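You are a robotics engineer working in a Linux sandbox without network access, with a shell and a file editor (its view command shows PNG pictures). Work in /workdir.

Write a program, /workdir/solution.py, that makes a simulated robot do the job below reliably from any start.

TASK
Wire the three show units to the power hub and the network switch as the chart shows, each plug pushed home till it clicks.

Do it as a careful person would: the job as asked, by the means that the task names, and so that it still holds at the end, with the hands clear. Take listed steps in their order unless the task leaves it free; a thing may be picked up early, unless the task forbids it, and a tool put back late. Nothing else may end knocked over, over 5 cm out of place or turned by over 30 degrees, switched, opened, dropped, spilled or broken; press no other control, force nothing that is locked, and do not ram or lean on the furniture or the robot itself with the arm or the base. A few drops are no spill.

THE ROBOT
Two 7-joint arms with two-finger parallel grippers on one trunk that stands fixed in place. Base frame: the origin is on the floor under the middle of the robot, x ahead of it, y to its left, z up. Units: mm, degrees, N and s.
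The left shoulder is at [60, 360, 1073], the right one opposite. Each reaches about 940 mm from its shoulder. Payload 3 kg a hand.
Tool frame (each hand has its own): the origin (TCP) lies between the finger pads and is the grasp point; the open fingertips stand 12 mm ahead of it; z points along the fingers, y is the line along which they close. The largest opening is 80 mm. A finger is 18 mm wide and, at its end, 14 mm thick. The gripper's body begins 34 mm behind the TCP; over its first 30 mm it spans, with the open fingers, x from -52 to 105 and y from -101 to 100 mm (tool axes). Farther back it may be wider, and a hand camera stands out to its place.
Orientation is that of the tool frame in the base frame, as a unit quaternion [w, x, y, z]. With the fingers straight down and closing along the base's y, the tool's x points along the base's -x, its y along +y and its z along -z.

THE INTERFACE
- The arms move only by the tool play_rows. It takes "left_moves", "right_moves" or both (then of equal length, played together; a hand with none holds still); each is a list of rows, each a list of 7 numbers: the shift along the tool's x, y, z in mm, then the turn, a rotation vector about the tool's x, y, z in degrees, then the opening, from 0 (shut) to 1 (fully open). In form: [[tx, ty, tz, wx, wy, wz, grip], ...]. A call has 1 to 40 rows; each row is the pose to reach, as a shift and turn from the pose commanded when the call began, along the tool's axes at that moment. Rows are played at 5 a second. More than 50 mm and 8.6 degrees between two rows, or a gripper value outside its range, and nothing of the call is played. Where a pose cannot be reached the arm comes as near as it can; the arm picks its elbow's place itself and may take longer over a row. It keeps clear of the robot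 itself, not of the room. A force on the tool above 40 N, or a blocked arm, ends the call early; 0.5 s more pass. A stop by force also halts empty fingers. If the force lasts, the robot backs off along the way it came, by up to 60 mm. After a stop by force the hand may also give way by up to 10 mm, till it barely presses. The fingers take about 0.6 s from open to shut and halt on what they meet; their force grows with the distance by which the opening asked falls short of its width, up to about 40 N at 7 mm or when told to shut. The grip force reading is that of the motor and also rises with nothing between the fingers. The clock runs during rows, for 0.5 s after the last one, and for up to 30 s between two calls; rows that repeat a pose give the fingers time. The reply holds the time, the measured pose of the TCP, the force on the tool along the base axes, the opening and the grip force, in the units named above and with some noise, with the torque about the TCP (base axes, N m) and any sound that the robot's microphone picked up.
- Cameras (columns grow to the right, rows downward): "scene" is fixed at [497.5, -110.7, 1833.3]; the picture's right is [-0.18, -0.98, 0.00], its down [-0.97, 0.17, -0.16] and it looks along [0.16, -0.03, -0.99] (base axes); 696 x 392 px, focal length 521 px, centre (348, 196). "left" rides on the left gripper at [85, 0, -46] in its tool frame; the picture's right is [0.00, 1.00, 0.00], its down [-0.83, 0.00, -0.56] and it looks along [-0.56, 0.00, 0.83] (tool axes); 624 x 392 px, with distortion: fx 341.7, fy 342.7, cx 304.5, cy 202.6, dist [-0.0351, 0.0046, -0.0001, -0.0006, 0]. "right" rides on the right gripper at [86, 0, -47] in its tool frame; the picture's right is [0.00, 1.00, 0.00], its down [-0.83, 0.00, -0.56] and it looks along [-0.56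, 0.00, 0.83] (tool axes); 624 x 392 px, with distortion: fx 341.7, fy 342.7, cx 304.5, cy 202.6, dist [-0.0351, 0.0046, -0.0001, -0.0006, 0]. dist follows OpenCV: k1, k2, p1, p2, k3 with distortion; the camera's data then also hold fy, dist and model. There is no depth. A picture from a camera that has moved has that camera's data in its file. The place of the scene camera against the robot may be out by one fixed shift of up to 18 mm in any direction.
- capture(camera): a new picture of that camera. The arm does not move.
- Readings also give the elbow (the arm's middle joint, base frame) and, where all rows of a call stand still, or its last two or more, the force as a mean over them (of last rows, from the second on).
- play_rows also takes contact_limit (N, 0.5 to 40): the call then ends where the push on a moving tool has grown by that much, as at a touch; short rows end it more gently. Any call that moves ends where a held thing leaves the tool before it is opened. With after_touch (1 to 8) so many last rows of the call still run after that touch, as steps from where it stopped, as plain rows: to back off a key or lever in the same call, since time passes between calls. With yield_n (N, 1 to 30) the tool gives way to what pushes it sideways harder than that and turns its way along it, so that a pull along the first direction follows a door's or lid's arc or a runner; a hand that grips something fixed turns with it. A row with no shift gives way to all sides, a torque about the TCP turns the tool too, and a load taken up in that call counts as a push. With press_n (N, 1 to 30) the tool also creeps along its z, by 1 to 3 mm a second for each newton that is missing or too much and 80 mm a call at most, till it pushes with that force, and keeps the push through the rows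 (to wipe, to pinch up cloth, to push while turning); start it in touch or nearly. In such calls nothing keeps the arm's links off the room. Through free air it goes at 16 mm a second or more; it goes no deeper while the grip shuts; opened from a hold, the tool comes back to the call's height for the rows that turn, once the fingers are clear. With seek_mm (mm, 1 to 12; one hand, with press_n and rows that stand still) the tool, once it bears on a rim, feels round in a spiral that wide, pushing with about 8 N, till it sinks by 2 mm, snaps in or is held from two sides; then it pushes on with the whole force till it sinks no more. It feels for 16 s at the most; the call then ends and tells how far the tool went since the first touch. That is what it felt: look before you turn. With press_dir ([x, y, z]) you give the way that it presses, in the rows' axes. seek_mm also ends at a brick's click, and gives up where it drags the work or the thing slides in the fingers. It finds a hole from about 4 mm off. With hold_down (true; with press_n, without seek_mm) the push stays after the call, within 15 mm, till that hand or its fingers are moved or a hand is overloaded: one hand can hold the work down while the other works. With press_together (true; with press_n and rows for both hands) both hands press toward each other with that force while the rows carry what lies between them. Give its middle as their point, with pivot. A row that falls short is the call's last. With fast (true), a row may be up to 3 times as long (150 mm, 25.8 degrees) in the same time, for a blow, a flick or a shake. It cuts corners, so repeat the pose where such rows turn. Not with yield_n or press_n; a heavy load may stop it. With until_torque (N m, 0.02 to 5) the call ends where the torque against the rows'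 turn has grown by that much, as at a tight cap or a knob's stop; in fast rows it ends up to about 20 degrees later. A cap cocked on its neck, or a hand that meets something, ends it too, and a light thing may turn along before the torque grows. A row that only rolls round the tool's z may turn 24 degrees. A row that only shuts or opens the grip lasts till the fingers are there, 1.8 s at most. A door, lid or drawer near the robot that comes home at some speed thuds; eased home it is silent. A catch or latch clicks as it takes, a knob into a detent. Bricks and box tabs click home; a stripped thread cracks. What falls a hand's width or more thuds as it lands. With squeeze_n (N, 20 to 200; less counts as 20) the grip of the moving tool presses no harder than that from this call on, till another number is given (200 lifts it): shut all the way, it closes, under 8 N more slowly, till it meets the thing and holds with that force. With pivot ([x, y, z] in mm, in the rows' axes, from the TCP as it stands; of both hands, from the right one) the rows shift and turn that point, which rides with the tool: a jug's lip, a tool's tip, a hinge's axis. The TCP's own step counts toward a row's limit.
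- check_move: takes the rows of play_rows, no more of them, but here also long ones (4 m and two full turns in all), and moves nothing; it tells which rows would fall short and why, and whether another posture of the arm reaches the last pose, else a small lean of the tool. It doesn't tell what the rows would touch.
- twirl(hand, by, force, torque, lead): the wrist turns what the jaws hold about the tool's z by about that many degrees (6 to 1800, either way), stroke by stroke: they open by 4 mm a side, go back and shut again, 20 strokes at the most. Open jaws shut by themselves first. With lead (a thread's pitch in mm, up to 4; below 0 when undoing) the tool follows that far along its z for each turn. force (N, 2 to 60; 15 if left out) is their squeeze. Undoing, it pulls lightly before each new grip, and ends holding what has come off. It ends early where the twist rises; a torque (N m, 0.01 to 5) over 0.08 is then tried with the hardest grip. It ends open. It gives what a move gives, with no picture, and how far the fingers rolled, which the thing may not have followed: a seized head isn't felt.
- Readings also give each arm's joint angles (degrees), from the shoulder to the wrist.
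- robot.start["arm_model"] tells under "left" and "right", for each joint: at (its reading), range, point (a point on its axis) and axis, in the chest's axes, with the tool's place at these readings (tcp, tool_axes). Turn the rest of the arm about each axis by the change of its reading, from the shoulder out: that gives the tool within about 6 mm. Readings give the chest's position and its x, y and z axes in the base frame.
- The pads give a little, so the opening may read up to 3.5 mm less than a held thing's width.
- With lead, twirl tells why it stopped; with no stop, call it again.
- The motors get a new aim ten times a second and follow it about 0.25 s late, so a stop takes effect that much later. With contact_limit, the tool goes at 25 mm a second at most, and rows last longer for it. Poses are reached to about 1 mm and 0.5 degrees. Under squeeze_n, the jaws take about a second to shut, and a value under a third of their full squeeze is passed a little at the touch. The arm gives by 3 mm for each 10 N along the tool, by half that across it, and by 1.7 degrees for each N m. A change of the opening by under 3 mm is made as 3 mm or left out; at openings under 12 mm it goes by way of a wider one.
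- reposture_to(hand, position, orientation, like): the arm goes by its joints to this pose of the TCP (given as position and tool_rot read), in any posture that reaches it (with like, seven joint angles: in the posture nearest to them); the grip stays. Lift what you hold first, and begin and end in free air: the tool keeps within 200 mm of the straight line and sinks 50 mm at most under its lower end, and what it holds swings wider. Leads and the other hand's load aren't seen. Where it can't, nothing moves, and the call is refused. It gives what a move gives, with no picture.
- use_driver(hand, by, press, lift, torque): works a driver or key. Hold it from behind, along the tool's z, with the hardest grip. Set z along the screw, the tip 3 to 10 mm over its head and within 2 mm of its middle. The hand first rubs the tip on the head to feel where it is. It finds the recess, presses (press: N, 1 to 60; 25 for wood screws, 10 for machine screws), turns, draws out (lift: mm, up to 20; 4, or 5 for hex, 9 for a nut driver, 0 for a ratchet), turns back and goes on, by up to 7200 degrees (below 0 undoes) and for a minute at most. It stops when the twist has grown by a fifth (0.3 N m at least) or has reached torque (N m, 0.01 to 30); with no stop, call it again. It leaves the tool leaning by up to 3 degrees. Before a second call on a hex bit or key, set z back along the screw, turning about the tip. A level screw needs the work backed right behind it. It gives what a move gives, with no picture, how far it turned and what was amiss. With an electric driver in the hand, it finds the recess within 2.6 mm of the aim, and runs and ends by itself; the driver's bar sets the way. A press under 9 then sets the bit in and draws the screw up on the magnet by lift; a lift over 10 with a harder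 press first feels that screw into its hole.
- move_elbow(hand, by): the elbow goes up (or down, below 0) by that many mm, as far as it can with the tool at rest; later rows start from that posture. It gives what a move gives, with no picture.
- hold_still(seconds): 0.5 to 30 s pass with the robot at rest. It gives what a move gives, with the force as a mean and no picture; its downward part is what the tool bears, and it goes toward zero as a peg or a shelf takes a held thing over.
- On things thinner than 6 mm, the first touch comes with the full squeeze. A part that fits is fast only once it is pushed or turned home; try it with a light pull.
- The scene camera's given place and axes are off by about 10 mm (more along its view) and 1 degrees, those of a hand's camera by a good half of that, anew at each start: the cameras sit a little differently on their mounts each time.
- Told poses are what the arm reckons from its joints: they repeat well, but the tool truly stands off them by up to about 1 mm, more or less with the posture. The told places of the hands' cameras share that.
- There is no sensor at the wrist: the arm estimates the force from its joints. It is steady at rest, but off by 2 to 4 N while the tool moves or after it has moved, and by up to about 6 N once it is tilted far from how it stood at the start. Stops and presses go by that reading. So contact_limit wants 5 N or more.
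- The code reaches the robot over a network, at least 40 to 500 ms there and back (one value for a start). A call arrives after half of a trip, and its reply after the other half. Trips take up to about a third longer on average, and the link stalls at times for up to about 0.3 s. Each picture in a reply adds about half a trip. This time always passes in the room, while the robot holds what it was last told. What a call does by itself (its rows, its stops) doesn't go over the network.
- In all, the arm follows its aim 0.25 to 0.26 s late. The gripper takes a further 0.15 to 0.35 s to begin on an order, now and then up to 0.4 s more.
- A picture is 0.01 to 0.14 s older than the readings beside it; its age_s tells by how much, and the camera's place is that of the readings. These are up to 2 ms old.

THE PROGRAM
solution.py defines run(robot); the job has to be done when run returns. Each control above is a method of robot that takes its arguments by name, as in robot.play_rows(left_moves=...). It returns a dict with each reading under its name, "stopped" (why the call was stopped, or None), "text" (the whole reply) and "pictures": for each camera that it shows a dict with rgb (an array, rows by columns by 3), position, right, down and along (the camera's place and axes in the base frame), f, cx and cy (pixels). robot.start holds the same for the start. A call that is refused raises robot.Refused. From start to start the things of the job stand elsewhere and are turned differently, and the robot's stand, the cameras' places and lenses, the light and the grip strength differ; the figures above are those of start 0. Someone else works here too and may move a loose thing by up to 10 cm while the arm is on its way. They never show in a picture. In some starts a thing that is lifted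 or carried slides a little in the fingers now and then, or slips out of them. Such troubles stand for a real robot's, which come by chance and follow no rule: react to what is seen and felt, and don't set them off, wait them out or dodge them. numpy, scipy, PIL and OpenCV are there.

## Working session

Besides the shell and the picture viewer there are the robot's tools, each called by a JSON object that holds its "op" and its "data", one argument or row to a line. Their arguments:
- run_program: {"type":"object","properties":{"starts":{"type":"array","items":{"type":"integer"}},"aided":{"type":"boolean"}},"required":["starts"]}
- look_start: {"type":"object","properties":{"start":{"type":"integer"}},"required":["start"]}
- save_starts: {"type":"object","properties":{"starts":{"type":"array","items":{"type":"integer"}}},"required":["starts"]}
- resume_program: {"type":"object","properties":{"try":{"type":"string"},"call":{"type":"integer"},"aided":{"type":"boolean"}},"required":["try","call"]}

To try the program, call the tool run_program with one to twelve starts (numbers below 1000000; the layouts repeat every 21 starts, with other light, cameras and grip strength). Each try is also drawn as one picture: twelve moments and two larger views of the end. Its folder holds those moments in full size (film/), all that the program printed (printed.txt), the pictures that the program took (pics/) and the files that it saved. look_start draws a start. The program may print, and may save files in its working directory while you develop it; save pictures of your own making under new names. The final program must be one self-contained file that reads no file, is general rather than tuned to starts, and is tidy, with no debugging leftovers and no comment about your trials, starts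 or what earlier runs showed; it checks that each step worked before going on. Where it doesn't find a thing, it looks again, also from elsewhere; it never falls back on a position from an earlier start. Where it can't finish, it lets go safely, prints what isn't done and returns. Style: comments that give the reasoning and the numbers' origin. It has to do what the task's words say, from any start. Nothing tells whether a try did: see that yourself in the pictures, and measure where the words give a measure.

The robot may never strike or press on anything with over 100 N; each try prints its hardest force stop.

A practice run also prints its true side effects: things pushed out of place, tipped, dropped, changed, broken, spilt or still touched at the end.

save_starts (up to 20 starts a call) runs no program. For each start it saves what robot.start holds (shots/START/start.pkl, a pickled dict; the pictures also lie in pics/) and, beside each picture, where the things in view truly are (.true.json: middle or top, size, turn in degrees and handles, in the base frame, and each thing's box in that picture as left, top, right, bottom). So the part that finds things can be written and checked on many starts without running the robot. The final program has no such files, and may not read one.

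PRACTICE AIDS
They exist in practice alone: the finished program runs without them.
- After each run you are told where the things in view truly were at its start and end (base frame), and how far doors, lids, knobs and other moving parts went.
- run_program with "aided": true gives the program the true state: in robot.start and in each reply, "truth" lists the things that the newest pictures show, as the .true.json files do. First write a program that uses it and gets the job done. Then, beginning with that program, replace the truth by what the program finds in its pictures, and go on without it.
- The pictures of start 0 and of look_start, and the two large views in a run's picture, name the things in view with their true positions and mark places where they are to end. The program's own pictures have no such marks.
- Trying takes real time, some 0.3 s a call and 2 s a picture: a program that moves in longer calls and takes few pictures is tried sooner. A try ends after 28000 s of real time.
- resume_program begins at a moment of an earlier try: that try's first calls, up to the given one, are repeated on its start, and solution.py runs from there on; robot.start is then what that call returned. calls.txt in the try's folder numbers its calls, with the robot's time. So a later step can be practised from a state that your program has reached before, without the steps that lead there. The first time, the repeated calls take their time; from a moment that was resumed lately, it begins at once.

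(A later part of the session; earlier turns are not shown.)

```bash
cd /workdir && wc -l src/*.py && cat src/p5_job.py
```

```text
  246 src/p1_base.py
  150 src/p2_row.py
  370 src/p3_see.py
  183 src/p4_plan.py
  626 src/p5_job.py
 1575 total

# -------------------------------------------------------------------------------- doing the job
MAX_STEPS = 40                  # twelve plugs, and room for moving and turning them
SURE = 0.25                     # match of a plug beyond doubt; one in the open gives 0.5 to 0.9
# Where a hand surveys from: before the faces, above the table, and its pitch. From the first the
# camera takes in the table from its front edge to the boxes; the others are for a second look.
LOOKOUTS = [(204, 207, -5), (150, 170, 4), (210, 130, 22), (90, 230, -14)]


@dataclass
class Step:
    """A plug to take with a hand. far: the lead's other plug, if it is known. drag: that plug
    cannot be taken where it lies, and is to be drawn out by this one. aside: the plug is only to be
    moved out of another lead's way."""
    cost: float
    hand: str
    plug: Plug
    socket: str
    far: np.ndarray
    drag: bool = False
    aside: bool = False

    @property
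    def far_end(self):
        """far, or else where it would be if the lead lay nearly straight."""
        straight = self.plug.centre - (lead_length(self.plug.lead) - 40) * self.plug.axes[:, 0]
        return straight if self.far is None else self.far


class Job:
    def __init__(self, robot):
        self.arms = Arms(robot)
        self.rows, self.table, self.sights, self.loose = {}, None, [], {}
        self.clicked = set()                # sockets at which a click was heard
        self.seated = set()                 # those of them whose plug is still there
        self.tried = []                     # the lead of each step that plugged nothing in
        self.missed = []                    # plugs that could not be taken as they lay
        self.decoys = []                    # supposed plugs that a close look did not bear out
        self.hauled = []                    # the lead of each rescue from the table's edge
        self.set_aside = set()              # sockets whose plug was moved out of the way
        self.relaid = set()                 # sockets whose plug was last left to right itself

    # ---- looking
    def over_table(self, hand, outward, lookout=LOOKOUTS[0]):
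        row, (before, above, pitch) = self.rows[hand], lookout
        return row.world([-before, outward * SIDE[hand], above]), tool_axes(row.heading, pitch)

    def park(self, hand):
        if not self.arms.is_at(hand, self.over_table(hand, 425), 20.0):
            self.arms.travel({hand: self.over_table(hand, 425)})

    def find_sockets(self):
        middles = locate_row(self.arms)
        for hand in HANDS:
            self.arms.travel({OTHER[hand]: (middles[hand] + [-240, -440 * SIDE[hand], 200], tool_axes())})
            self.rows[hand] = calibrate(self.arms, hand, middles[hand])

    def picture_table(self, lookout):
        """Four sights of the table; the hand that is nearer the middle looks there first."""
        views, inner = [], min(HANDS, key=lambda h: abs(self.rows[h].local(self.arms.pose(h)[0])[1]))
        for hand in (inner, OTHER[inner]):
            self.arms.travel({each: self.over_table(each, 140 if each == hand else 425, lookout) for each in HANDS})
            views += [self.arms.look(each) for each in HANDS]
        if self.table is None:
            self.table = measure_table(views, self.rows['left'])
        return [Sight(view, self.rows[view.hand], self.table) for view in views]

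    def seated_plug(self, hand, socket):
        """A plug that is home: the front of its body is flush with the box."""
        row, lead = self.rows[hand], SOCKETS[socket][1]
        return Plug(lead, row.sockets[socket] - (12.5 if lead in POWER else 10.5) * row.axes[:, 0], row.heading)

    def open_sockets(self, lead):
        return [name for name in lead_sockets(lead) if name not in self.seated]

    def is_tied(self, lead):
        """Whether one of its plugs is in, and the other not."""
        return len(self.open_sockets(lead)) == 1

    def seated_plugs(self, hand, lead):
        return [self.seated_plug(hand, name) for name in lead_sockets(lead) if name in self.seated]

    def survey(self, lookouts):
        """Find the loose plugs of the unfinished leads. While one is not seen clearly, the table is
        looked at from another place. The pale tip of a network plug can pass for a white plug, so
        the network plugs are found first."""
        self.sights = []
        for lookout in lookouts:
            self.sights += self.picture_table(lookout)
            self.loose, tips, clear = {}, [], True
            for lead in filter(self.open_sockets, NETWORK + POWER):
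                decoys = [plug.centre for plug in self.decoys if plug.lead == lead] + tips * (lead == 'white')
                wanted = len(self.open_sockets(lead))
                self.loose[lead] = spot_plugs(self.sights, self.rows['left'], lead, self.seated_plugs('left', lead), decoys)[:wanted]
                tips += [plug.centre + 17 * plug.axes[:, 0] for plug in self.loose[lead] if lead in NETWORK]
                clear &= sum(plug.match > SURE for plug in self.loose[lead]) == wanted
            if clear:
                break

    def look_closely(self, hand, centre, heading, stands):
        """Sights of a place from stands: ahead of it, to its left, above it, and the hand's pitch."""
        row, sights = self.rows[hand], []
        places = centre + np.array(stands)[:, :3] @ attitude(heading).T
        # Kept before the faces, the camera sees past the boxes and the hand stays off the chart.
        places[:2] -= max(row.local(places[:2])[:, 0].max() + 15, 0) * row.axes[:, 0]
        places -= np.outer(np.maximum(row.local(places)[:, 0] + 15, 0), row.axes[:, 0])
        for place, (*_, pitch) in zip(places, stands):
            axes = tool_axes(heading, pitch)
            outward = (place - [60, 360 * SIDE[hand], 0]) * [1, 1, 0]
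            lean = turn(3 * np.cross(outward, UP) / np.linalg.norm(outward))
            for _ in range(8):                          # leaning away from the shoulder adds reach
                if self.arms.reach_left(hand, place, axes) < 15:
                    axes = lean @ axes
            self.arms.go(hand, (place, axes), step=48, opening=FULL_OPENING)
            sights.append(Sight(self.arms.look(hand), row, self.table))
        return sights

    def inspect(self):
        """Look down on each box's plugs along the row; only those seen in place count as seated.
        Returns by how much each of them seems to stand out of its socket."""
        proud = {}
        for offset, half_width, *_ in BOXES[:5]:
            names = [name for name in self.clicked if abs(SOCKETS[name][0] - offset) < half_width]
            if not names:
                continue
            hand = nearer_hand(self.rows['left'].world([0, offset, 0]))
            row = self.rows[hand]
            self.park(OTHER[hand])
            sights = self.look_closely(hand, row.world([-25, offset, SOCKET_HEIGHT]), row.heading - 90 * SIDE[hand],
                                       [(-70, 0, 100, 10), (-10, 0, 100, 0)])
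            for name in names:
                home = self.seated_plug(hand, name)
                if is_there(sights, home):
                    plug = PlugFit(sights, home.lead, home.centre).refine(home, [1, 1, 0], 40)[1]
                    proud[name] = (home.centre - plug.centre) @ row.axes[:, 0]
        self.seated = set(proud)
        return proud

    def clearance(self, lead):
        """For each cell of the table: the distance to other leads, boxes and edges; and the cells."""
        def other_leads(sight):
            own = cv2.dilate(sight.cords[lead], np.ones((13, 13)))      # with its pale parts and its shade
            return np.max([cord * (1 - own * (colour in ('white', 'black')))
                           for colour, cord in sight.cords.items() if colour != lead], axis=0)

        taken, cells = plan_view(self.rows['left'], self.sights, other_leads, 3)
        shown, _ = plan_view(self.rows['left'], self.sights, lambda sight: ~sight.hidden, 3)
        free = (np.nan_to_num(taken).max(0) < 0.5) & (np.nan_to_num(shown).max(0) > 0.5)
        return 2 * cv2.distanceTransform(free.astype(np.uint8), cv2.DIST_L2, 5), cells

    def lying_on(self, lead):
        """The leads that lie across a lead."""
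        return {other for sight in self.sights for other in crossing_leads(sight, lead)}

    def course(self, lead):
        """The points of the table at which a lead is seen, in the row's axes."""
        maps, cells = plan_view(self.rows['left'], self.sights, lambda sight: sight.cords[lead], 3)
        return cells[np.nan_to_num(maps).max(0) > 0.5]

    def at_edge(self, points):
        return points[np.minimum(points - self.table[0], self.table[1] - points)[:, :2].min(1) < 7]

    def hangs(self, lead, spread=50):
        """Whether a lead's plug hangs over the table's edge, whence a nudge may send it to the floor. Its
        cord then crosses the edge within spread mm; one that runs along the edge may only bow out to it."""
        if sum(plug.match > SURE for plug in self.loose[lead]) == len(self.open_sockets(lead)):
            return False
        crossing = self.at_edge(self.course(lead))
        return len(crossing) > 3 and np.ptp(np.percentile(crossing, [10, 90], axis=0), axis=0).max() < spread

    # ---- choosing
    def misses(self, plug):
        return sum(other.lead == plug.lead and np.linalg.norm(other.centre - plug.centre) < 15 for other in self.missed)

    def best_hand(self, plug, socket):
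        """Cost and hand of the best grasp, as far as the survey tells; the cost is infinite if none."""
        hands = [hand for hand in HANDS if plug.centre[1] * SIDE[hand] > -180]
        for along in (-3, 8):
            options = [(grasp.cost, hand) for hand in hands for grasp in plan_grasps(self.rows[hand], hand, plug, socket, along)]
            if options:
                return min(options)
        return np.inf, nearer_hand(plug.centre)

    def ends_of(self, lead):
        """Each loose plug of a lead, with its socket and the lead's other end. The left plug goes to the left socket."""
        row, sockets = self.rows['left'], self.open_sockets(lead)
        plugs = sorted(self.loose[lead], key=lambda plug: -row.local(plug.centre)[1])
        if len(plugs) == 1 < len(sockets) and plugs[0].axes[:, 0] @ row.axes[:, 1] < 0:
            sockets = sockets[1:]                       # a plug that points right is the right end
        fixed = [row.sockets[name] for name in lead_sockets(lead) if name in self.seated]
        return [(plug, socket, (fixed + [other.centre for other in plugs if other is not plug] + [None])[0])
                for plug, socket in zip(plugs, sockets)]

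    def step_for(self, plug, socket, far):
        return Step(*self.best_hand(plug, socket), plug, socket, far)

    def next_for(self, lead):
        """The step that a lead needs. Of two plugs, that goes first which is harder to take or could be
        pushed off the table. If only one can be taken, the other is drawn out by it, unless that would
        lift a finished lead."""
        row, steps = self.rows['left'], [self.step_for(*end) for end in self.ends_of(lead)]
        hopeful = [step for step in steps if self.misses(step.plug) < 3]
        easy = [step for step in hopeful if step.cost < np.inf]
        if not easy:
            return min(steps, key=lambda step: (self.misses(step.plug), row.local(step.plug.centre)[0]))
        if len(easy) < len(hopeful) and self.lying_on(lead) - set(self.loose):
            return max(hopeful, key=lambda step: step.cost)
        step = max(easy, key=lambda step: step.cost + max(self.table[0, 0] + 55 - row.local(step.plug.centre)[0], 0) / 5)
        step.drag = len(easy) < 2 and not self.is_tied(lead)
        return step

    def in_the_way(self, lead):
        """The ends of other leads that a lead will hinder once it is in, each with a cost: it may lie on
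        their plugs, or get hooked with them."""
        row, found = self.rows['left'], []
        for plug, socket, far in (end for other in self.loose if other != lead for end in self.ends_of(other)):
            place = row.local(plug.centre)
            cost = (2.5 * (np.linalg.norm(final_loop(lead) - place[:2], axis=1).min() < 24)
                    + 8 * (far is not None and would_hook(lead, place, row.local(far), socket)))
            found += [(cost, (plug, socket, far))] * int(cost > 0)
        return found

    def lateness(self, step, steps):
        """How long a lead's step should wait. A lead that may fall off the table goes first, then one that
        is begun. Else a lead is preferred that lies on top, near the boxes and clear of others, and whose
        arch will hinder the others least. A lead that keeps giving trouble, or is in doubt, has to wait."""
        row, lead = self.rows['left'], step.plug.lead
        places = row.local(np.array([plug.centre for plug in self.loose[lead]]))
        room, cells = self.clearance(lead)
        crowding = sum(max(24 - room.flat[np.argmin(np.linalg.norm(cells - place, axis=-1))], 0) for place in places)
        pinned = sum(would_cross(lead, row.local(other.plug.centre), row.local(other.far))
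                     for other in steps if other is not step and other.drag and other.far is not None)
        urgency = 70 * self.hangs(lead) + 30 * self.is_tied(lead) + 3 * (self.tried[-1:] == [lead])
        order = ((8 + 8 * step.drag) * len(self.lying_on(lead) & set(self.loose)) - places[:, 0].max() / 15
                 + crowding / 10 + 14 * pinned + sum(cost for cost, _ in self.in_the_way(lead)))
        trouble = (5 * max(self.tried.count(lead) - 2, 0) + 20 * (step.far is None) + 30 * (step.plug.match < SURE)
                   + 50 * (self.misses(step.plug) > 2))
        return order + trouble - urgency

    def choose(self):
        """The next step, or None. Plugs that the chosen lead would hinder are moved aside first, once each."""
        steps = [self.next_for(lead) for lead, plugs in self.loose.items() if plugs]
        best = min(steps, key=lambda step: self.lateness(step, steps), default=None)
        for _, end in self.in_the_way(best.plug.lead) if best and not self.hangs(best.plug.lead) else []:
            step = self.step_for(*end)
            if step.cost < 13 and step.socket not in self.set_aside and step.plug.match > SURE:
                self.set_aside.add(step.socket)
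                step.aside = True
                return step
        return best

    def find_grasp(self, step, sights):
        """How to get at a measured plug: by its body, else by its cord, else with a rake of the shut
        fingers. Each miss at the same place puts the next of these ways first."""
        hand, row, plug, socket = step.hand, self.rows[step.hand], step.plug, step.socket
        others = [other for ends in self.loose.values() for other in ends
< truncated lines 263-385 >
...oxes.
        Behind the lead they keep just off the table; on top of it they press a little. They go most of the
        way back before they rise, or a cord that they have pushed aside would ride up on them."""
        arms, hand, row = self.arms, grasp.hand, self.rows[grasp.hand]
        behind = self.touch_down(grasp) < 3.5 and grasp.depth == 0
        start, axes = arms.pose(hand)
        start = start + (1.0 if behind else -1.0) * UP
        stroke = max(row.local(start)[0] + 92, 35) * row.axes[:, 0]
        arms.go(hand, (start, axes), (start - stroke, axes), step=4, contact_limit=14)
        back = start - 0.2 * stroke + 4 * UP
        arms.go(hand, (arms.pose(hand)[0] + 4 * UP, axes), (back, axes), step=4, contact_limit=14)
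        self.withdraw(hand)

    def lay_down(self, hand, pose, opening=24.0):
        """Lower the plug till it is just above the table or meets something, and let go."""
        position, axes = pose
        position = position + min(free_run(self.rows[hand], position, axes, hand_outline(22))[0], 0) * axes[:, 2]
        self.arms.go(hand, (position + 55 * UP, axes), step=20, contact_limit=14)
        position = self.arms.pose(hand)[0] * [1, 1, 0] + position[2] * UP
        self.arms.go(hand, (position + 22 * UP, axes), step=15)
        self.arms.go(hand, (position + 3 * UP, axes), step=2.5, contact_limit=7)
        self.let_go(hand, opening)

    def turn_over(self, hand, plug, spots):
        """Roll a network plug by 65 degrees, well past its balance at 40 to 50, and let it slide off the
        finger onto its next face; the stiff cord turns the far plug along. If the arm cannot lean the short
        way to clip up, it goes the long way round, unless the far plug is in: that would twist the cord for
        good. False if it can do neither."""
        row, options = self.rows[hand], []
        for (cost, (position, upright)), swing, way in product(spots[:60:10], (0, 20, -20, 40, -40), (1, -1)):
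            upright = rot('z', swing) @ upright
            axes = turn(65 * way * attitude(Arms.split(hand, upright)[0])[:, 0]) @ upright
            height = row.table + 14 - (hand_outline(50) @ axes.T)[:, 2].min()       # the rail clears other plugs
            position = position * [1, 1, 0] + height * UP
            long_way = way * plug.roll > 0 and abs(plug.quarters) == 1
            wrist_clear = row.local(position - 207 * axes[:, 2])[0] < -30           # of the boxes
            if wrist_clear and not (long_way and self.is_tied(plug.lead)):
                poses = [(position + 10 * UP, upright), (position + 10 * UP, axes), (position, axes),
                         (position - 35 * axes[:, 2], axes), (position - 35 * axes[:, 2] + 40 * UP, upright)]
                options.append((cost + abs(swing) / 12 + 12 * long_way + 0.5 * (way * plug.roll > 0), poses))
        for _, poses in sorted(options, key=lambda option: option[0]):
            if self.arms.can_reach(hand, *poses):
                self.arms.go(hand, *poses[:3], step=15, contact_limit=18)
                self.arms.grip(hand, 50.0)
                self.arms.go(hand, *poses[3:], step=15)
                return True
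        return False

    def draw_out(self, step, hold):
        """Pull the lead till its far plug lies some 120 mm before the boxes; returns that place. The lead is
        first raised along its own line, or it would sweep the others off the table. If the far plug was not
        seen, the lead is lifted whole, which draws it in from any side, and paid out toward its socket."""
        row, plug, length = self.rows[step.hand], step.plug, lead_length(step.plug.lead)
        near, far = row.local(plug.centre), row.local(step.far_end)
        side = np.sign(near[1] - far[1])

        def taut(before, start, height):                # the bend at the hand takes 30 mm of the length
            return [-before, start + side * np.sqrt((length - 30) ** 2 - height ** 2), height]

        places, rest = [taut(max(-near[0], 50), far[1], 270)], far[1] + 70 * side
        if step.far is None:
            side, top = (1 if step.socket == lead_sockets(plug.lead)[0] else -1), min(length + 10, 550)
            # The hand reaches 100 mm past the row's middle at that height, and the far plug hangs 60 behind it.
            above = SIDE[step.hand] * max(SIDE[step.hand] * (SOCKETS[step.socket][0] - side * (length - 130)), -100)
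            rest = above - 60 * side
            places += [[-120, places[0][1], top], [-120, above, top], taut(120, rest, 0.65 * length)]
        else:
            places.append(taut(245, far[1] + 25 * side, length - 70))
        axes = attitude(row.heading + side * 100, 0, 90 * plug.quarters)
        self.arms.go(step.hand, *[hold.tool_for(row.world(place), axes) for place in places], step=20, contact_limit=14)
        return row.world([-120, rest, 6])

    def hanging_cord(self, lead):
        """A grasp on a cord that runs over the table's edge, a little inside it and at another point each
        time; None if there is none. The hand faces away from the edge."""
        course, fixed = self.course(lead), self.seated_plugs('left', lead)[0].centre
        edge = min(self.at_edge(course), key=lambda point: np.linalg.norm(self.rows['left'].world(point) - fixed))
        from_edge = np.linalg.norm(course - edge, axis=1) - 16 - 14 * (self.hauled.count(lead) % 3)
        point = np.median(course[np.argsort(abs(from_edge))[:12]], axis=0)
        hand = nearer_hand(self.rows['left'].world(point))
        row = self.rows[hand]
        inner = np.median(course[np.argsort(abs(from_edge - 25))[:12]], axis=0)
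        guess = Plug(lead, row.world(point), row.heading + bearing(inner - edge))
        self.park(OTHER[hand])
        sights = self.look_closely(hand, guess.centre, guess.heading, [(0, 55, 100, 12), (0, -55, 100, 12)])
        piece = measure_cord(sights, guess)
        if piece is None:
            return None
        piece.centre = piece.centre + 30 * piece.axes[:, 0]
        grasps = plan_grasps(row, hand, piece, None, -30, other_cords(sights, piece, 60))
        return min(grasps, key=lambda grasp: grasp.cost, default=None)

    def haul_in(self, lead):
        """Take a lead that is plugged in at one end and hangs over the edge, and lay it along the row. Its tail
        is lifted over the edge and lands far out; the hand then comes back, or the tail would curl up."""
        grasp = self.hanging_cord(lead)
        self.hauled.append(lead)
        if grasp is None:
            return
        hand, row = grasp.hand, self.rows[grasp.hand]
        if not (self.touch_down(grasp) < 5 and self.arms.grip(hand, 0.0, back=0.4) and self.holds(grasp)):
            return self.let_go(hand, grasp.opening)
        fixed, point = row.local(np.array([self.seated_plugs(hand, lead)[0].centre, grasp.position])) * [1, 1, 0]
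        side = np.sign(SOCKETS[self.open_sockets(lead)[0]][0] - fixed[1])
        chord = max(0.92 * np.linalg.norm(point - fixed), 120)              # with some slack for the bend

        def taut(before, height, swing, pitch):
            aside = np.sqrt(max(chord ** 2 - before ** 2 - max(height - SOCKET_HEIGHT, 0) ** 2, 0))
            return row.world(fixed + [-before, side * aside, height]), tool_axes(row.heading - swing * side, pitch)

        above = row.world(fixed + 0.55 * (point - fixed) + 0.8 * chord * UP), tool_axes(row.heading - 10 * side, -30)
        self.arms.go(hand, above, taut(105, 160, 105, -35), taut(120, 80, 105, -25), step=20, contact_limit=14)
        self.lay_down(hand, taut(min(0.85 * chord, 170), FINGERTIP + 25, 90, 10), 70.0)

    def press(self, grasp, hold, socket):
        """Push till the plug clicks; 27 N is more than the stiffer network plugs take. The robot feels
        for the hole itself. A plug that sticks in it is rocked a little. True if it clicked."""
        arms, hand, row = self.arms, grasp.hand, self.rows[grasp.hand]
        clicks, push = arms.clicks, dict(press_n=27, press_dir=(arms.pose(hand)[1].T @ row.axes[:, 0]).tolist())
        arms.play({hand: [arms.pose(hand)] * 5}, seek_mm=5, **push)
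        if arms.clicks == clicks and self.holds(grasp):
            before = (at_socket(row, socket, hold, 0)[0] - arms.pose(hand)[0]) @ row.axes[:, 0]
            leans = [np.eye(3)] * 4 + [turn([0, 4 * np.cos(a), 2 * np.sin(a)]) for a in np.linspace(0, 4 * np.pi, 16)]
            arms.play({hand: [at_socket(row, socket, hold, before, lean=lean) for lean in leans + [np.eye(3)] * 4]}, **push)
        return arms.clicks > clicks

    def push_home(self, grasp, hold, socket):
        """Bring the plug to its socket and push it home. If that fails, draw it back; it is still held."""
        arms, hand, row = self.arms, grasp.hand, self.rows[grasp.hand]
        arrived = arms.go(hand, at_socket(row, socket, hold, 25, 40), at_socket(row, socket, hold, 12), step=20, contact_limit=14)
        if arrived and self.holds(grasp):
            arms.go(hand, at_socket(row, socket, hold, 1.5), step=4, contact_limit=10)
            if self.press(grasp, hold, socket):
                return True
        position, axes = arms.pose(hand)
        position = position - 25 * row.axes[:, 0]
        arms.go(hand, (position, axes), (position + 40 * UP, axes), step=10)
        return False

    def press_again(self, socket):
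        """Take a plug where it stands in its socket and push it. True if it clicked: it had been loose."""
        hand = nearer_hand(self.rows['left'].sockets[socket])
        row, plug, clicks = self.rows[hand], self.seated_plug(hand, socket), self.arms.clicks
        self.park(OTHER[hand])
        for grasp in sorted(plan_grasps(row, hand, plug, socket, -7), key=lambda grasp: grasp.cost)[:1]:
            self.arms.travel({hand: grasp.back(90)})
            if self.touch_down(grasp) < 3 and self.arms.grip(hand, 0.0) and self.holds(grasp):
                self.arms.play({hand: [self.arms.pose(hand)] * 10}, press_n=27, press_dir=(grasp.axes.T @ row.axes[:, 0]).tolist())
            self.let_go(hand, 22.0)
        return self.arms.clicks > clicks

    def check_sockets(self):
        """See which plugs are still in, and press those that stand out; the pictures tell that to about 1 mm.
        If more were heard to come out than are missing, some stand loose in their sockets; the plugs are
        pressed till these have clicked, the most protruding first."""
        expected, self.arms.pops = len(self.seated) - self.arms.pops, 0
        proud = self.inspect()
        for name in sorted(proud, key=proud.get, reverse=True):
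            if expected < len(self.seated) or proud[name] > 1.5:
                expected += self.press_again(name)

    def finish(self):
        """A round plug has no clip, and a tug on its cord draws it out a little without a sound; so each gets
        a last push. True if every plug is then seen home."""
        for name, (_, lead) in SOCKETS.items():
            if lead in POWER:
                self.press_again(name)
        self.check_sockets()
        return len(self.seated) == len(SOCKETS) and not self.arms.pops

    def carry_out(self, step):
        """One step. True if it left a plug seated."""
        hand, seen = step.hand, step.plug
        self.park(OTHER[hand])
        back = 30 * (len(self.decoys) % 2)              # a second look is from other places, in other shade
        stands = [(-5 - back, 55, 100, 12), (-5 - back, -55, 100, 12), (55 - back, 0, 85, -18)]
        sights = self.look_closely(hand, seen.centre, seen.heading, stands)
        # A cord that lies on another plug can pass for a plug, so a doubtful one has to match better from
        # close by. Each look that finds nothing lowers the bar, as a plug may be half hidden.
        least_match = max(SURE + 0.08 * (seen.match < SURE) - 0.05 * len(self.decoys), 0.1)
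        step.plug = measure_plug(sights, seen, self.rows[hand], self.seated_plugs(hand, seen.lead), least_match)
        if step.plug is None:
            self.decoys.append(seen)
            return False
        grasp = self.find_grasp(step, sights)
        if grasp and not grasp.width:
            self.rake(grasp)
        hold = self.pick(grasp) if grasp and grasp.width else None
        if hold is None:
            self.missed.append(seen)
            return False
        self.missed, self.decoys = [], []
        taut_from = self.draw_out(step, hold) if step.drag else None
        # While its other plug is not in sight, a lead is kept free to be drawn out again, unless it may fall.
        ready = grasp.direct and not step.aside and (step.far is not None or self.hangs(seen.lead))
        if ready and self.holds(grasp) and self.push_home(grasp, hold, step.socket):
            self.clicked.add(step.socket)
            self.seated.add(step.socket)
            self.let_go(hand, 22.0)
            return True
        if not self.holds(grasp):
            self.let_go(hand)
            return False
        spots = self.clear_spots(step, hold, taut_from)
        rolled = step.plug.quarters and not step.drag
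        if rolled and self.is_tied(seen.lead):          # laid in an easy arc, such a cord mostly rights its plug
            self.relaid ^= {step.socket}
        if not (rolled and step.socket not in self.relaid and self.turn_over(hand, step.plug, spots)):
            self.lay_down(hand, spots[0][1] if spots else grasp.back(0))
        return False

    def wire(self):
        """Step by step till every plug is seen home. Each survey that finds no plug to take is followed by
        one from other lookouts."""
        self.find_sockets()
        fruitless = 0
        for _ in range(MAX_STEPS):
            if fruitless == len(LOOKOUTS):
                raise GiveUp('the remaining plugs are not in sight')
            self.survey((LOOKOUTS * 2)[fruitless:fruitless + 2])
            hanging = [lead for lead in filter(self.is_tied, self.loose)
                       if self.hauled.count(lead) < 6 and self.hangs(lead, np.inf if fruitless else 50)]
            if hanging:
                self.haul_in(hanging[0])
                continue
            step = self.choose()
            if step is None:
                fruitless, self.decoys = fruitless + 1, []
            elif self.carry_out(step):
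                fruitless = 0
            elif not step.aside:
                self.tried.append(SOCKETS[step.socket][1])
            if step is None or self.arms.pops:
                self.check_sockets()
            if len(self.seated) == len(SOCKETS) and self.finish():
                return
        raise GiveUp('too many steps failed')


def run(robot):
    job = Job(robot)
    try:
        job.wire()
        print('All twelve plugs clicked and were seen home.')
    except GiveUp as reason:
        print(f'Stopped: {reason}. Not plugged in:', ', '.join(name for name in SOCKETS if name not in job.seated))
    for hand in job.rows:               # every step ends with the hands empty
        job.park(hand)
```

```bash
cd /workdir && sed -n 255,392p src/p5_job.py
```

```text
        hand, row, plug, socket = step.hand, self.rows[step.hand], step.plug, step.socket
        others = [other for ends in self.loose.values() for other in ends
                  if other.lead != plug.lead or np.linalg.norm(other.centre - plug.centre) > 60]
        # A push on the first 40 mm of its cord would lever a seated plug out.
        others = [(other, -18) for other in others] + [(self.seated_plug(hand, name), -60) for name in self.seated]
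        tops = np.concatenate([NOTHING] + [other.centre + grid(np.arange(end, 22, 3), [-4, 0, 4], [5]) @ other.axes.T
                                           for other, end in others])
        further = []

        def cord_sights():
            if not further:
                further.extend(self.look_closely(hand, plug.centre, plug.heading, [(-75, 55, 100, 12), (-75, -55, 100, 12)]))
            return sights + further

        def by_body():
            cords = other_cords(sights, plug, 40)
            return [grasp for along in (-3, -7, 4, 10, -13) for grasp in plan_grasps(row, hand, plug, socket, along, cords, tops)]

        def by_cord():
            cords, grasps = other_cords(cord_sights(), plug, 135), []
            for distance, piece in trace_cord(cord_sights(), plug, row.table)[1::2]:
                piece.centre = piece.centre + distance * piece.axes[:, 0]
                grasps += plan_grasps(row, hand, piece, socket, -distance, cords, tops)
            return grasps

        def by_rake():
            return plan_rakes(row, hand, plug, trace_cord(cord_sights(), plug, row.table)[1::2], tops)

        ways = [by_body] if step.aside else [by_body, by_cord, by_rake]
        for way in np.roll(ways, -self.misses(plug)):
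            for grasp in sorted(way(), key=lambda grasp: grasp.cost)[:8]:
                if self.arms.can_reach(hand, grasp.back(60), grasp.back(0)):
                    return grasp
        return None

    def clear_spots(self, step, hold, taut_from=None):
        """Costs and tool poses for laying the plug where it will be easy to take, best first: away from
        boxes, edges and other leads, and not far off. The cord is springy. A loose lead is therefore laid
        straight from its other end, which slack would push away. One that is plugged in rests in an arc,
        70 mm short of its length and with the plug 38 degrees off the chord; bent harder, it springs back."""
        row, plug, length = self.rows[step.hand], step.plug, lead_length(step.plug.lead)
        room, cells = self.clearance(plug.lead)
        places, room = cells[::3, ::3].reshape(-1, 3) + 3 * UP, room[::3, ::3].ravel()
        coming = [lead for lead in self.loose if lead != plug.lead and step.aside]
        for lead in coming:
            room = np.minimum(room, cKDTree(final_loop(lead)).query(places[:, :2])[0] - 10)
        start, anchor = row.local(plug.centre), row.local(step.far_end if taut_from is None else taut_from)
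        tied, chords = self.is_tied(plug.lead), places - anchor
        span = length - 70 if tied else np.linalg.norm(start - anchor) if taut_from is None else length - 20
        slack, before = span - np.linalg.norm(chords, axis=1), -places[:, 0]
        headings = row.heading + bearing(chords) - 38 * tied * np.sign(chords[:, 1])
        costs = (np.linalg.norm(places - start, axis=1) / 30 + np.maximum(36 - room, 0) / 2
                 + np.max([slack / 12, (slack - 120) / 4, -slack / (3 if tied else 25)], axis=0) + np.maximum(120 - before, 0) / 4
                 + np.maximum(before + self.table[0, 0] + 70, 0) / 4 + np.maximum(abs(places[:, 1]) - self.table[1, 1] + 60, 0) / 4)
        inserters = [hand for hand in HANDS if strain(hand, row.sockets[step.socket] - [15, 0, -8], tool_axes(0, 16), 8) < np.inf]
        if not (step.drag or step.aside):               # a plug on the wrong side is handed across
            reach = {hand: Arms.reach_left(hand, row.world(places), FINGERS_DOWN) for hand in HANDS}
            shared = np.minimum(reach[step.hand], np.max([reach[hand] for hand in inserters or HANDS], axis=0))
            costs += np.maximum(20 - shared, 0) / 4
        # Carried across a lead that lies on it, it would be wound round that lead.
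        on_top = cKDTree(np.concatenate([NOTHING] + [self.course(lead) for lead in self.lying_on(plug.lead)])[:, :2])
        spots, usable = [], np.flatnonzero((room > 4) & (before > 70) & (before < -self.table[0, 0] - 35))
        for i in usable[np.argsort(costs[usable])[:900:3]]:
            place = row.world(places[i])
            pose = hold.tool_for(place, attitude(headings[i], 0, 90 * plug.quarters))
            if free_run(row, *pose, hand_outline(24))[1] > 2 and row.local(pose[0])[0] > self.table[0, 0] + 20:
                later = min([strain(hand, place, tool_axes(headings[i], 10)) for hand in inserters] + [9])
                hooks = sum(would_hook(lead, places[i], anchor, step.socket) for lead in coming)
                wound = taut_from is None and on_top.query(np.linspace(start, places[i], 60)[:, :2])[0].min() < 3
                spots.append((costs[i] + 2 * strain(step.hand, *pose) + 2 * later + 10 * hooks + 6 * wound, pose))
        return sorted((spot for spot in spots if spot[0] < np.inf), key=lambda spot: spot[0])

    # ---- handling
    def holds(self, grasp):
        """The gap reads up to 2 mm under a plug's width; a second cord in the grip adds 3 or more."""
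        return -2.8 < self.arms.gap(grasp.hand) - grasp.width < 1.2

    def withdraw(self, hand):
        """Draw the fingers back and up. A free hand reads up to 4.5 N; more is a cord that has caught on a
        finger. The hand then goes down again and gives way to its pull, till the cord has dropped off."""
        arms, row = self.arms, self.rows[hand]
        low, axes = arms.pose(hand)
        low = low - 30 * axes[:, 2]
        for _ in range(3):
            arms.go(hand, (low, axes), (low + max(row.table + 110 - low[2], 0) * UP, axes), step=20)
            pull = np.array(arms.reading[hand + '_wrist_force'])
            if np.linalg.norm(pull) < 5.5:
                return
            arms.go(hand, (low, axes), step=20)
            arms.go(hand, (low + 35 * pull * [1, 1, 0] / (np.linalg.norm(pull[:2]) + 1), axes), step=5, contact_limit=10)
            low = arms.pose(hand)[0]

    def let_go(self, hand, opening=24.0):
        self.arms.grip(hand, opening)
        self.withdraw(hand)

    def touch_down(self, grasp):
        """Go down to a grasp, the last of the way slowly and ready for a touch. The table's height is
        known to 2 mm, so a shallow grasp goes on by that much. Returns how far the hand fell short."""
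        arms, hand = self.arms, grasp.hand
        arms.go(hand, grasp.back(60), grasp.back(40), opening=grasp.opening)
        arms.go(hand, grasp.back(22), step=8)
        arms.go(hand, grasp.back(-np.clip(4 - grasp.depth, 0, 2)), step=2.5, contact_limit=8)
        return (grasp.position - arms.pose(hand)[0]) @ grasp.axes[:, 2]

    def pick(self, grasp):
        """Take the plug and lift it. Returns its hold, or None with the hand empty and clear. The plug
        is lifted toward its cord, which slackens it and draws the plug out from under other leads."""
        arms, hand, row = self.arms, grasp.hand, self.rows[grasp.hand]
        if self.touch_down(grasp) < 5:
            grasp.direct &= arms.grip(hand, 0.0, back=0.4)          # a jolt would have shifted the plug
            hold = hold_of(grasp.plug, *arms.pose(hand))
            if self.holds(grasp):
                # A plug that sticks in the mouth of a socket has to come out straight.
                sticks = row.local(grasp.plug.centre + grasp.plug.tip * grasp.plug.axes[:, 0])[::2] > [0, 25]
                clear = grasp.position - 20 * row.axes[:, 0] if sticks.all() else grasp.back(20)[0] - 12 * grasp.plug.axes[:, 0]
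                lifted = (clear - 15 * grasp.axes[:, 2] - 12 * grasp.plug.axes[:, 0]) * [1, 1, 0] + (row.table + CARRY_HEIGHT) * UP
                arms.go(hand, (clear, grasp.axes), (lifted, tool_axes(grasp.plug.heading, 10)), step=15, contact_limit=16)
                if self.holds(grasp):
                    return hold
        self.let_go(hand, grasp.opening)
        return None

    def rake(self, grasp):
        """Draw the lead toward the robot till the fingers can take it upright, 110 mm before the boxes.
        Behind the lead they keep just off the table; on top of it they press a little. They go most of the
        way back before they rise, or a cord that they have pushed aside would ride up on them."""
        arms, hand, row = self.arms, grasp.hand, self.rows[grasp.hand]
        behind = self.touch_down(grasp) < 3.5 and grasp.depth == 0
        start, axes = arms.pose(hand)
        start = start + (1.0 if behind else -1.0) * UP
        stroke = max(row.local(start)[0] + 92, 35) * row.axes[:, 0]
        arms.go(hand, (start, axes), (start - stroke, axes), step=4, contact_limit=14)
        back = start - 0.2 * stroke + 4 * UP
        arms.go(hand, (arms.pose(hand)[0] + 4 * UP, axes), (back, axes), step=4, contact_limit=14)
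        self.withdraw(hand)

    def lay_down(self, hand, pose, opening=24.0):
```

```bash
cd /workdir && cat src/p4_plan.py
```

```text
# ----------------------------------------------------------------------------- planning a grasp
FINGERTIP = 12.0                # ahead of the TCP
CARRY_HEIGHT = 85.0             # of the TCP: hand, camera and plug then pass over the boxes
NOTHING = np.zeros((0, 3))
CORD = 4.4                      # thickness of a cord (3.8 for power, 4.7 for network)


def hand_outline(gap):
    """Points of a hand that can meet the table or a box, in tool axes: the tapering fingers, the
    rail they run on, the body above it, a block at its front and the camera at its back."""
    fingers = [grid([-9, 9], [-out, -gap / 2, gap / 2, out], [z])
               for z, out in zip(np.linspace(FINGERTIP, -34, 6), np.linspace(14, 26, 6) + gap / 2)]
    return np.concatenate(fingers + [grid([-24, 24], np.linspace(-101, 101, 81), [-34.5]),
                                     grid([-33, 33], np.linspace(-101, 101, 21), [-42]),
                                     grid([-52], [-25, 0, 25], [-45]), grid([70, 88, 105], [-17, 17], [-34])])


def free_run(row, position, axes, outline, boxes=solids(1.5)):
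    """How far a hand can go on along its fingers: till it meets the table or a screw tab, and till it
    meets a box. Below 0, it is too deep already."""
    points, way = row.local(position + outline @ axes.T), axes[:, 2] @ row.axes + 1e-9
    crossings = (boxes[:, :, None] - points) / way
    enter, leave = crossings.min(1).max(-1), crossings.max(1).min(-1)
    runs = np.where(enter < leave, enter, np.inf).min(1)
    return min(runs[len(BOXES):].min(), np.min(points[:, 2] / -way[2])), runs[:len(BOXES)].min()


def run_onto(tops, position, axes, opening):
    """How far the fingertips can go on till they stand on one of these points."""
    x, y, z = ((tops - position) @ axes).T
    return z[(abs(x) < 10.5) & (abs(y) < opening / 2 + 15.5)].min(initial=99) - FINGERTIP


def strain(hand, position, axes, spare=2.0):
    """A cost for poses near the arm's full stretch or its last joint's stop; infinite beyond them.
    A swing of the elbow takes that joint's place for some 35 degrees."""
    azimuth = bearing(position - [60, 360 * SIDE[hand], 0])
    outward = SIDE[hand] * (Arms.split(hand, axes)[0] - azimuth)
    reach, excess = Arms.reach_left(hand, position, axes) - spare, max(outward - 115, -200 - outward, 0)
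    return np.inf if reach < 0 or excess > 35 else max(20 - reach, 0) / 8 + excess / 8


@dataclass
class Hold:
    """How a plug sits in a hand: its middle and its axes, in tool axes."""
    centre: np.ndarray
    axes: np.ndarray

    def tool_for(self, centre, axes):
        tool = axes @ self.axes.T
        return centre - tool @ self.centre, tool


def hold_of(plug, position, axes):
    """The hold after a tool at this pose has shut. The pads centre the plug and turn its nearest
    faces flat to them; its place and slope along the pads stay as they were."""
    ahead = axes.T @ plug.axes[:, 0]
    upright = FINGERS_DOWN @ rot('y', np.degrees(np.arctan2(ahead[2], -ahead[0])))
    return Hold(axes.T @ (plug.centre - position) * [1, 0, 1], upright @ rot('x', 90 * plug.quarters))


def at_socket(row, socket, hold, tip_before, above=0.0, lean=np.eye(3)):
    """The tool's pose when the held plug's tip is tip_before mm before its socket."""
    axes, tip = row.axes @ lean, row.sockets[socket] - tip_before * row.axes[:, 0] + above * UP
    return hold.tool_for(tip - Plug(SOCKETS[socket][1], None, 0).tip * axes[:, 0], axes)


@dataclass
class Grasp:
    hand: str
    plug: Plug                  # as it will lie to the hand; taken by its cord, it comes out straight
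    position: np.ndarray
    axes: np.ndarray
    width: float                # of what is gripped
    opening: float
    depth: float                # by which the fingertips pass its axis
    direct: bool                # good enough to push the plug home with
    cost: float

    def back(self, distance):
        return self.position - distance * self.axes[:, 2], self.axes


def plan_grasps(row, hand, plug, socket, along, cords=NOTHING, plugs=NOTHING):
    """Ways for a hand to take a plug, along mm ahead of its middle. The hand may lean about the plug
    to clear the boxes, and its fingers may stand on other cords, but not on other plugs; both cost
    depth. A round plug holds while the pads reach to its axis, a square one with less."""
    if along < -25:
        width, height, firm, least, rolls = CORD, CORD, np.inf, 1.0, (0, 4, 8)
    elif plug.lead in POWER:
        width, height, firm, least, rolls = 10.2, 10.2, 0.6, 0.3, (0, 4, 8, 11)
    else:
        width, height = (11.5, 14.0) if plug.quarters % 2 else (14.0, 11.5)
        firm, least, rolls = -1.0, -3.0, (0, 4, 8, 11, 14, 16)
    outline, point, grasps = hand_outline(width), plug.centre + along * plug.axes[:, 0], []
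    pressed = cords * [1, 1, 0] + (row.table + CORD) * UP
    for pitch, side in product((10, 16, 22, 4, 0, -8, -16), (1, -1)):
        for roll in side * np.array(rolls)[side < 0:]:
            slant = abs(roll - plug.roll + 90 * plug.quarters) if width > 11 else 0.0
            axes = attitude(plug.heading, plug.tilt, roll) @ rot('y', -pitch) @ FINGERS_DOWN
            level = point - FINGERTIP * axes[:, 2]                  # the fingertips at the plug's axis
            opening = max(width * np.cos(np.radians(slant)) + height * np.sin(np.radians(slant)) + 6.5, 13.0)
            depth, box_run = free_run(row, level, axes, outline)
            unhindered = min(depth, 5.0)
            depth = min(unhindered, run_onto(np.concatenate([pressed, plugs]), level, axes, opening))
            # Other cords between the jaws would be caught too, unless they pass under a plug's body.
            x, y, _ = abs((cords - level) @ axes).T
            raised = cords[:, 2] - max(row.table + 6.5, point[2])
            caught = np.sum((x < 11) & (y < opening / 2) & ((raised > 0) | (width == CORD))) > 3
            bent = np.sort(np.append(raised[(x < 11) & (y < opening / 2 + 15)], [0] * 4))[-4]
            if depth < least or box_run < depth + 1 or slant > 29 or caught:
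                continue
            position = level + depth * axes[:, 2]
            cost = (strain(hand, position, axes) + 0.5 * max(3.5 - depth, 0) + 0.15 * max(slant - 14, 0) + 0.15 * bent
                    + 0.04 * abs(pitch - 10) + 0.04 * abs(roll) + 0.04 * abs(along + 3))
            home = np.inf
            if depth >= firm and -8 < along < -2 and pitch > 0 and not plug.quarters:
                home = strain(hand, *at_socket(row, socket, hold_of(plug, position, axes), -10), spare=14)
            if cost < np.inf:
                grasps.append(Grasp(hand, plug, position, axes, width, opening, depth, home < np.inf, cost + min(home, 10)))
            if depth == unhindered and slant <= 14:                 # leaning further gains nothing
                break
    return grasps


def plan_rakes(row, hand, plug, pieces, plugs):
    """Ways to set the shut fingers down between a lead and the boxes, near its plug, to draw it away
    from them. The hand faces the boxes, and its lean lets the fingertips get close to them. Where
    there is no room behind the lead, they bear on its top, which moves it less far. There is no raking
    in the front half of the table, whence it would sweep other leads over the edge."""
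    half = 5.1 if plug.lead in POWER else 7.0
    points = [(4, plug.centre - 4 * plug.axes[:, 0], half)] + [(distance, piece.centre, CORD / 2) for distance, piece in pieces]
    outline, rakes = hand_outline(0), []
    for (distance, point, half), pitch, short in product(points, (15, 19), (0, 3, 6, 9, 12)):
        axes = tool_axes(row.heading, pitch)
        slant = abs(row.axes[:, 1] @ plug.axes[:, 1] / (row.axes[:, 1] @ plug.axes[:, 0] + 1e-9))
        edge = point + (half + 2 + min(14 * slant, 14) - short) * row.axes[:, 0]
        edge[2] = row.table + 1 if short < 3 else point[2] + half - 1
        position = edge - axes @ [9, 0, FINGERTIP]
        table_run, box_run = free_run(row, position, axes, outline)
        cost = strain(hand, position, axes) + distance / 25 + short + (pitch - 15) / 8
        if min(box_run, table_run + 2, run_onto(plugs, position, axes, 8), row.local(position)[0] + 135) > 0 and cost < np.inf:
            rakes.append(Grasp(hand, plug, position, axes, 0.0, 0.0, -short, False, cost))
    return rakes


def nearer_hand(place):
    return 'left' if place[1] > 0 else 'right'


def lead_sockets(lead):
    """A lead's two sockets, the left one first."""
    return [name for name, (_, colour) in SOCKETS.items() if colour == lead]


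def lead_length(lead):
    """From plug to plug; as measured, 145 mm more than lies between its sockets and 355 at least."""
    left, right = (SOCKETS[name][0] for name in lead_sockets(lead))
    return max(left - right + 145.0, 355.0)


def final_loop(lead):
    """Where a lead will lie when both its plugs are in, in the row's axes: it leaves them 30 mm before
    the boxes and bows out like half an ellipse, which is about 2.15 times its half axes' diagonal long."""
    left, right = (SOCKETS[name][0] for name in lead_sockets(lead))
    half_span, angles = (left - right) / 2, np.linspace(0, np.pi, 80)
    depth = np.sqrt(((lead_length(lead) - 55) / 2.15) ** 2 - half_span ** 2)
    return np.stack([-30 - depth * np.sin(angles) ** 0.8, (left + right) / 2 + half_span * np.cos(angles)], -1)


def would_cross(lead, start, end):
    """Whether a finished lead would lie on the straight line between two places, in the row's axes."""
    return cKDTree(final_loop(lead)).query(np.linspace(start[:2], end[:2], 120))[0].min() < 8


def would_hook(lead, place, far, socket):
    """Whether a finished lead would lie on the cord from place to far, and that plug then be carried
    over it to its socket. The two leads would be hooked round each other, which pulls them taut
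    unless they have to cross anyway."""
    left, right = (SOCKETS[name][0] for name in lead_sockets(lead))
    must_cross = sum(right < SOCKETS[name][0] < left for name in lead_sockets(SOCKETS[socket][1])) == 1
    return not must_cross and would_cross(lead, place, far) and would_cross(lead, place, [-30, SOCKETS[socket][0]])
```

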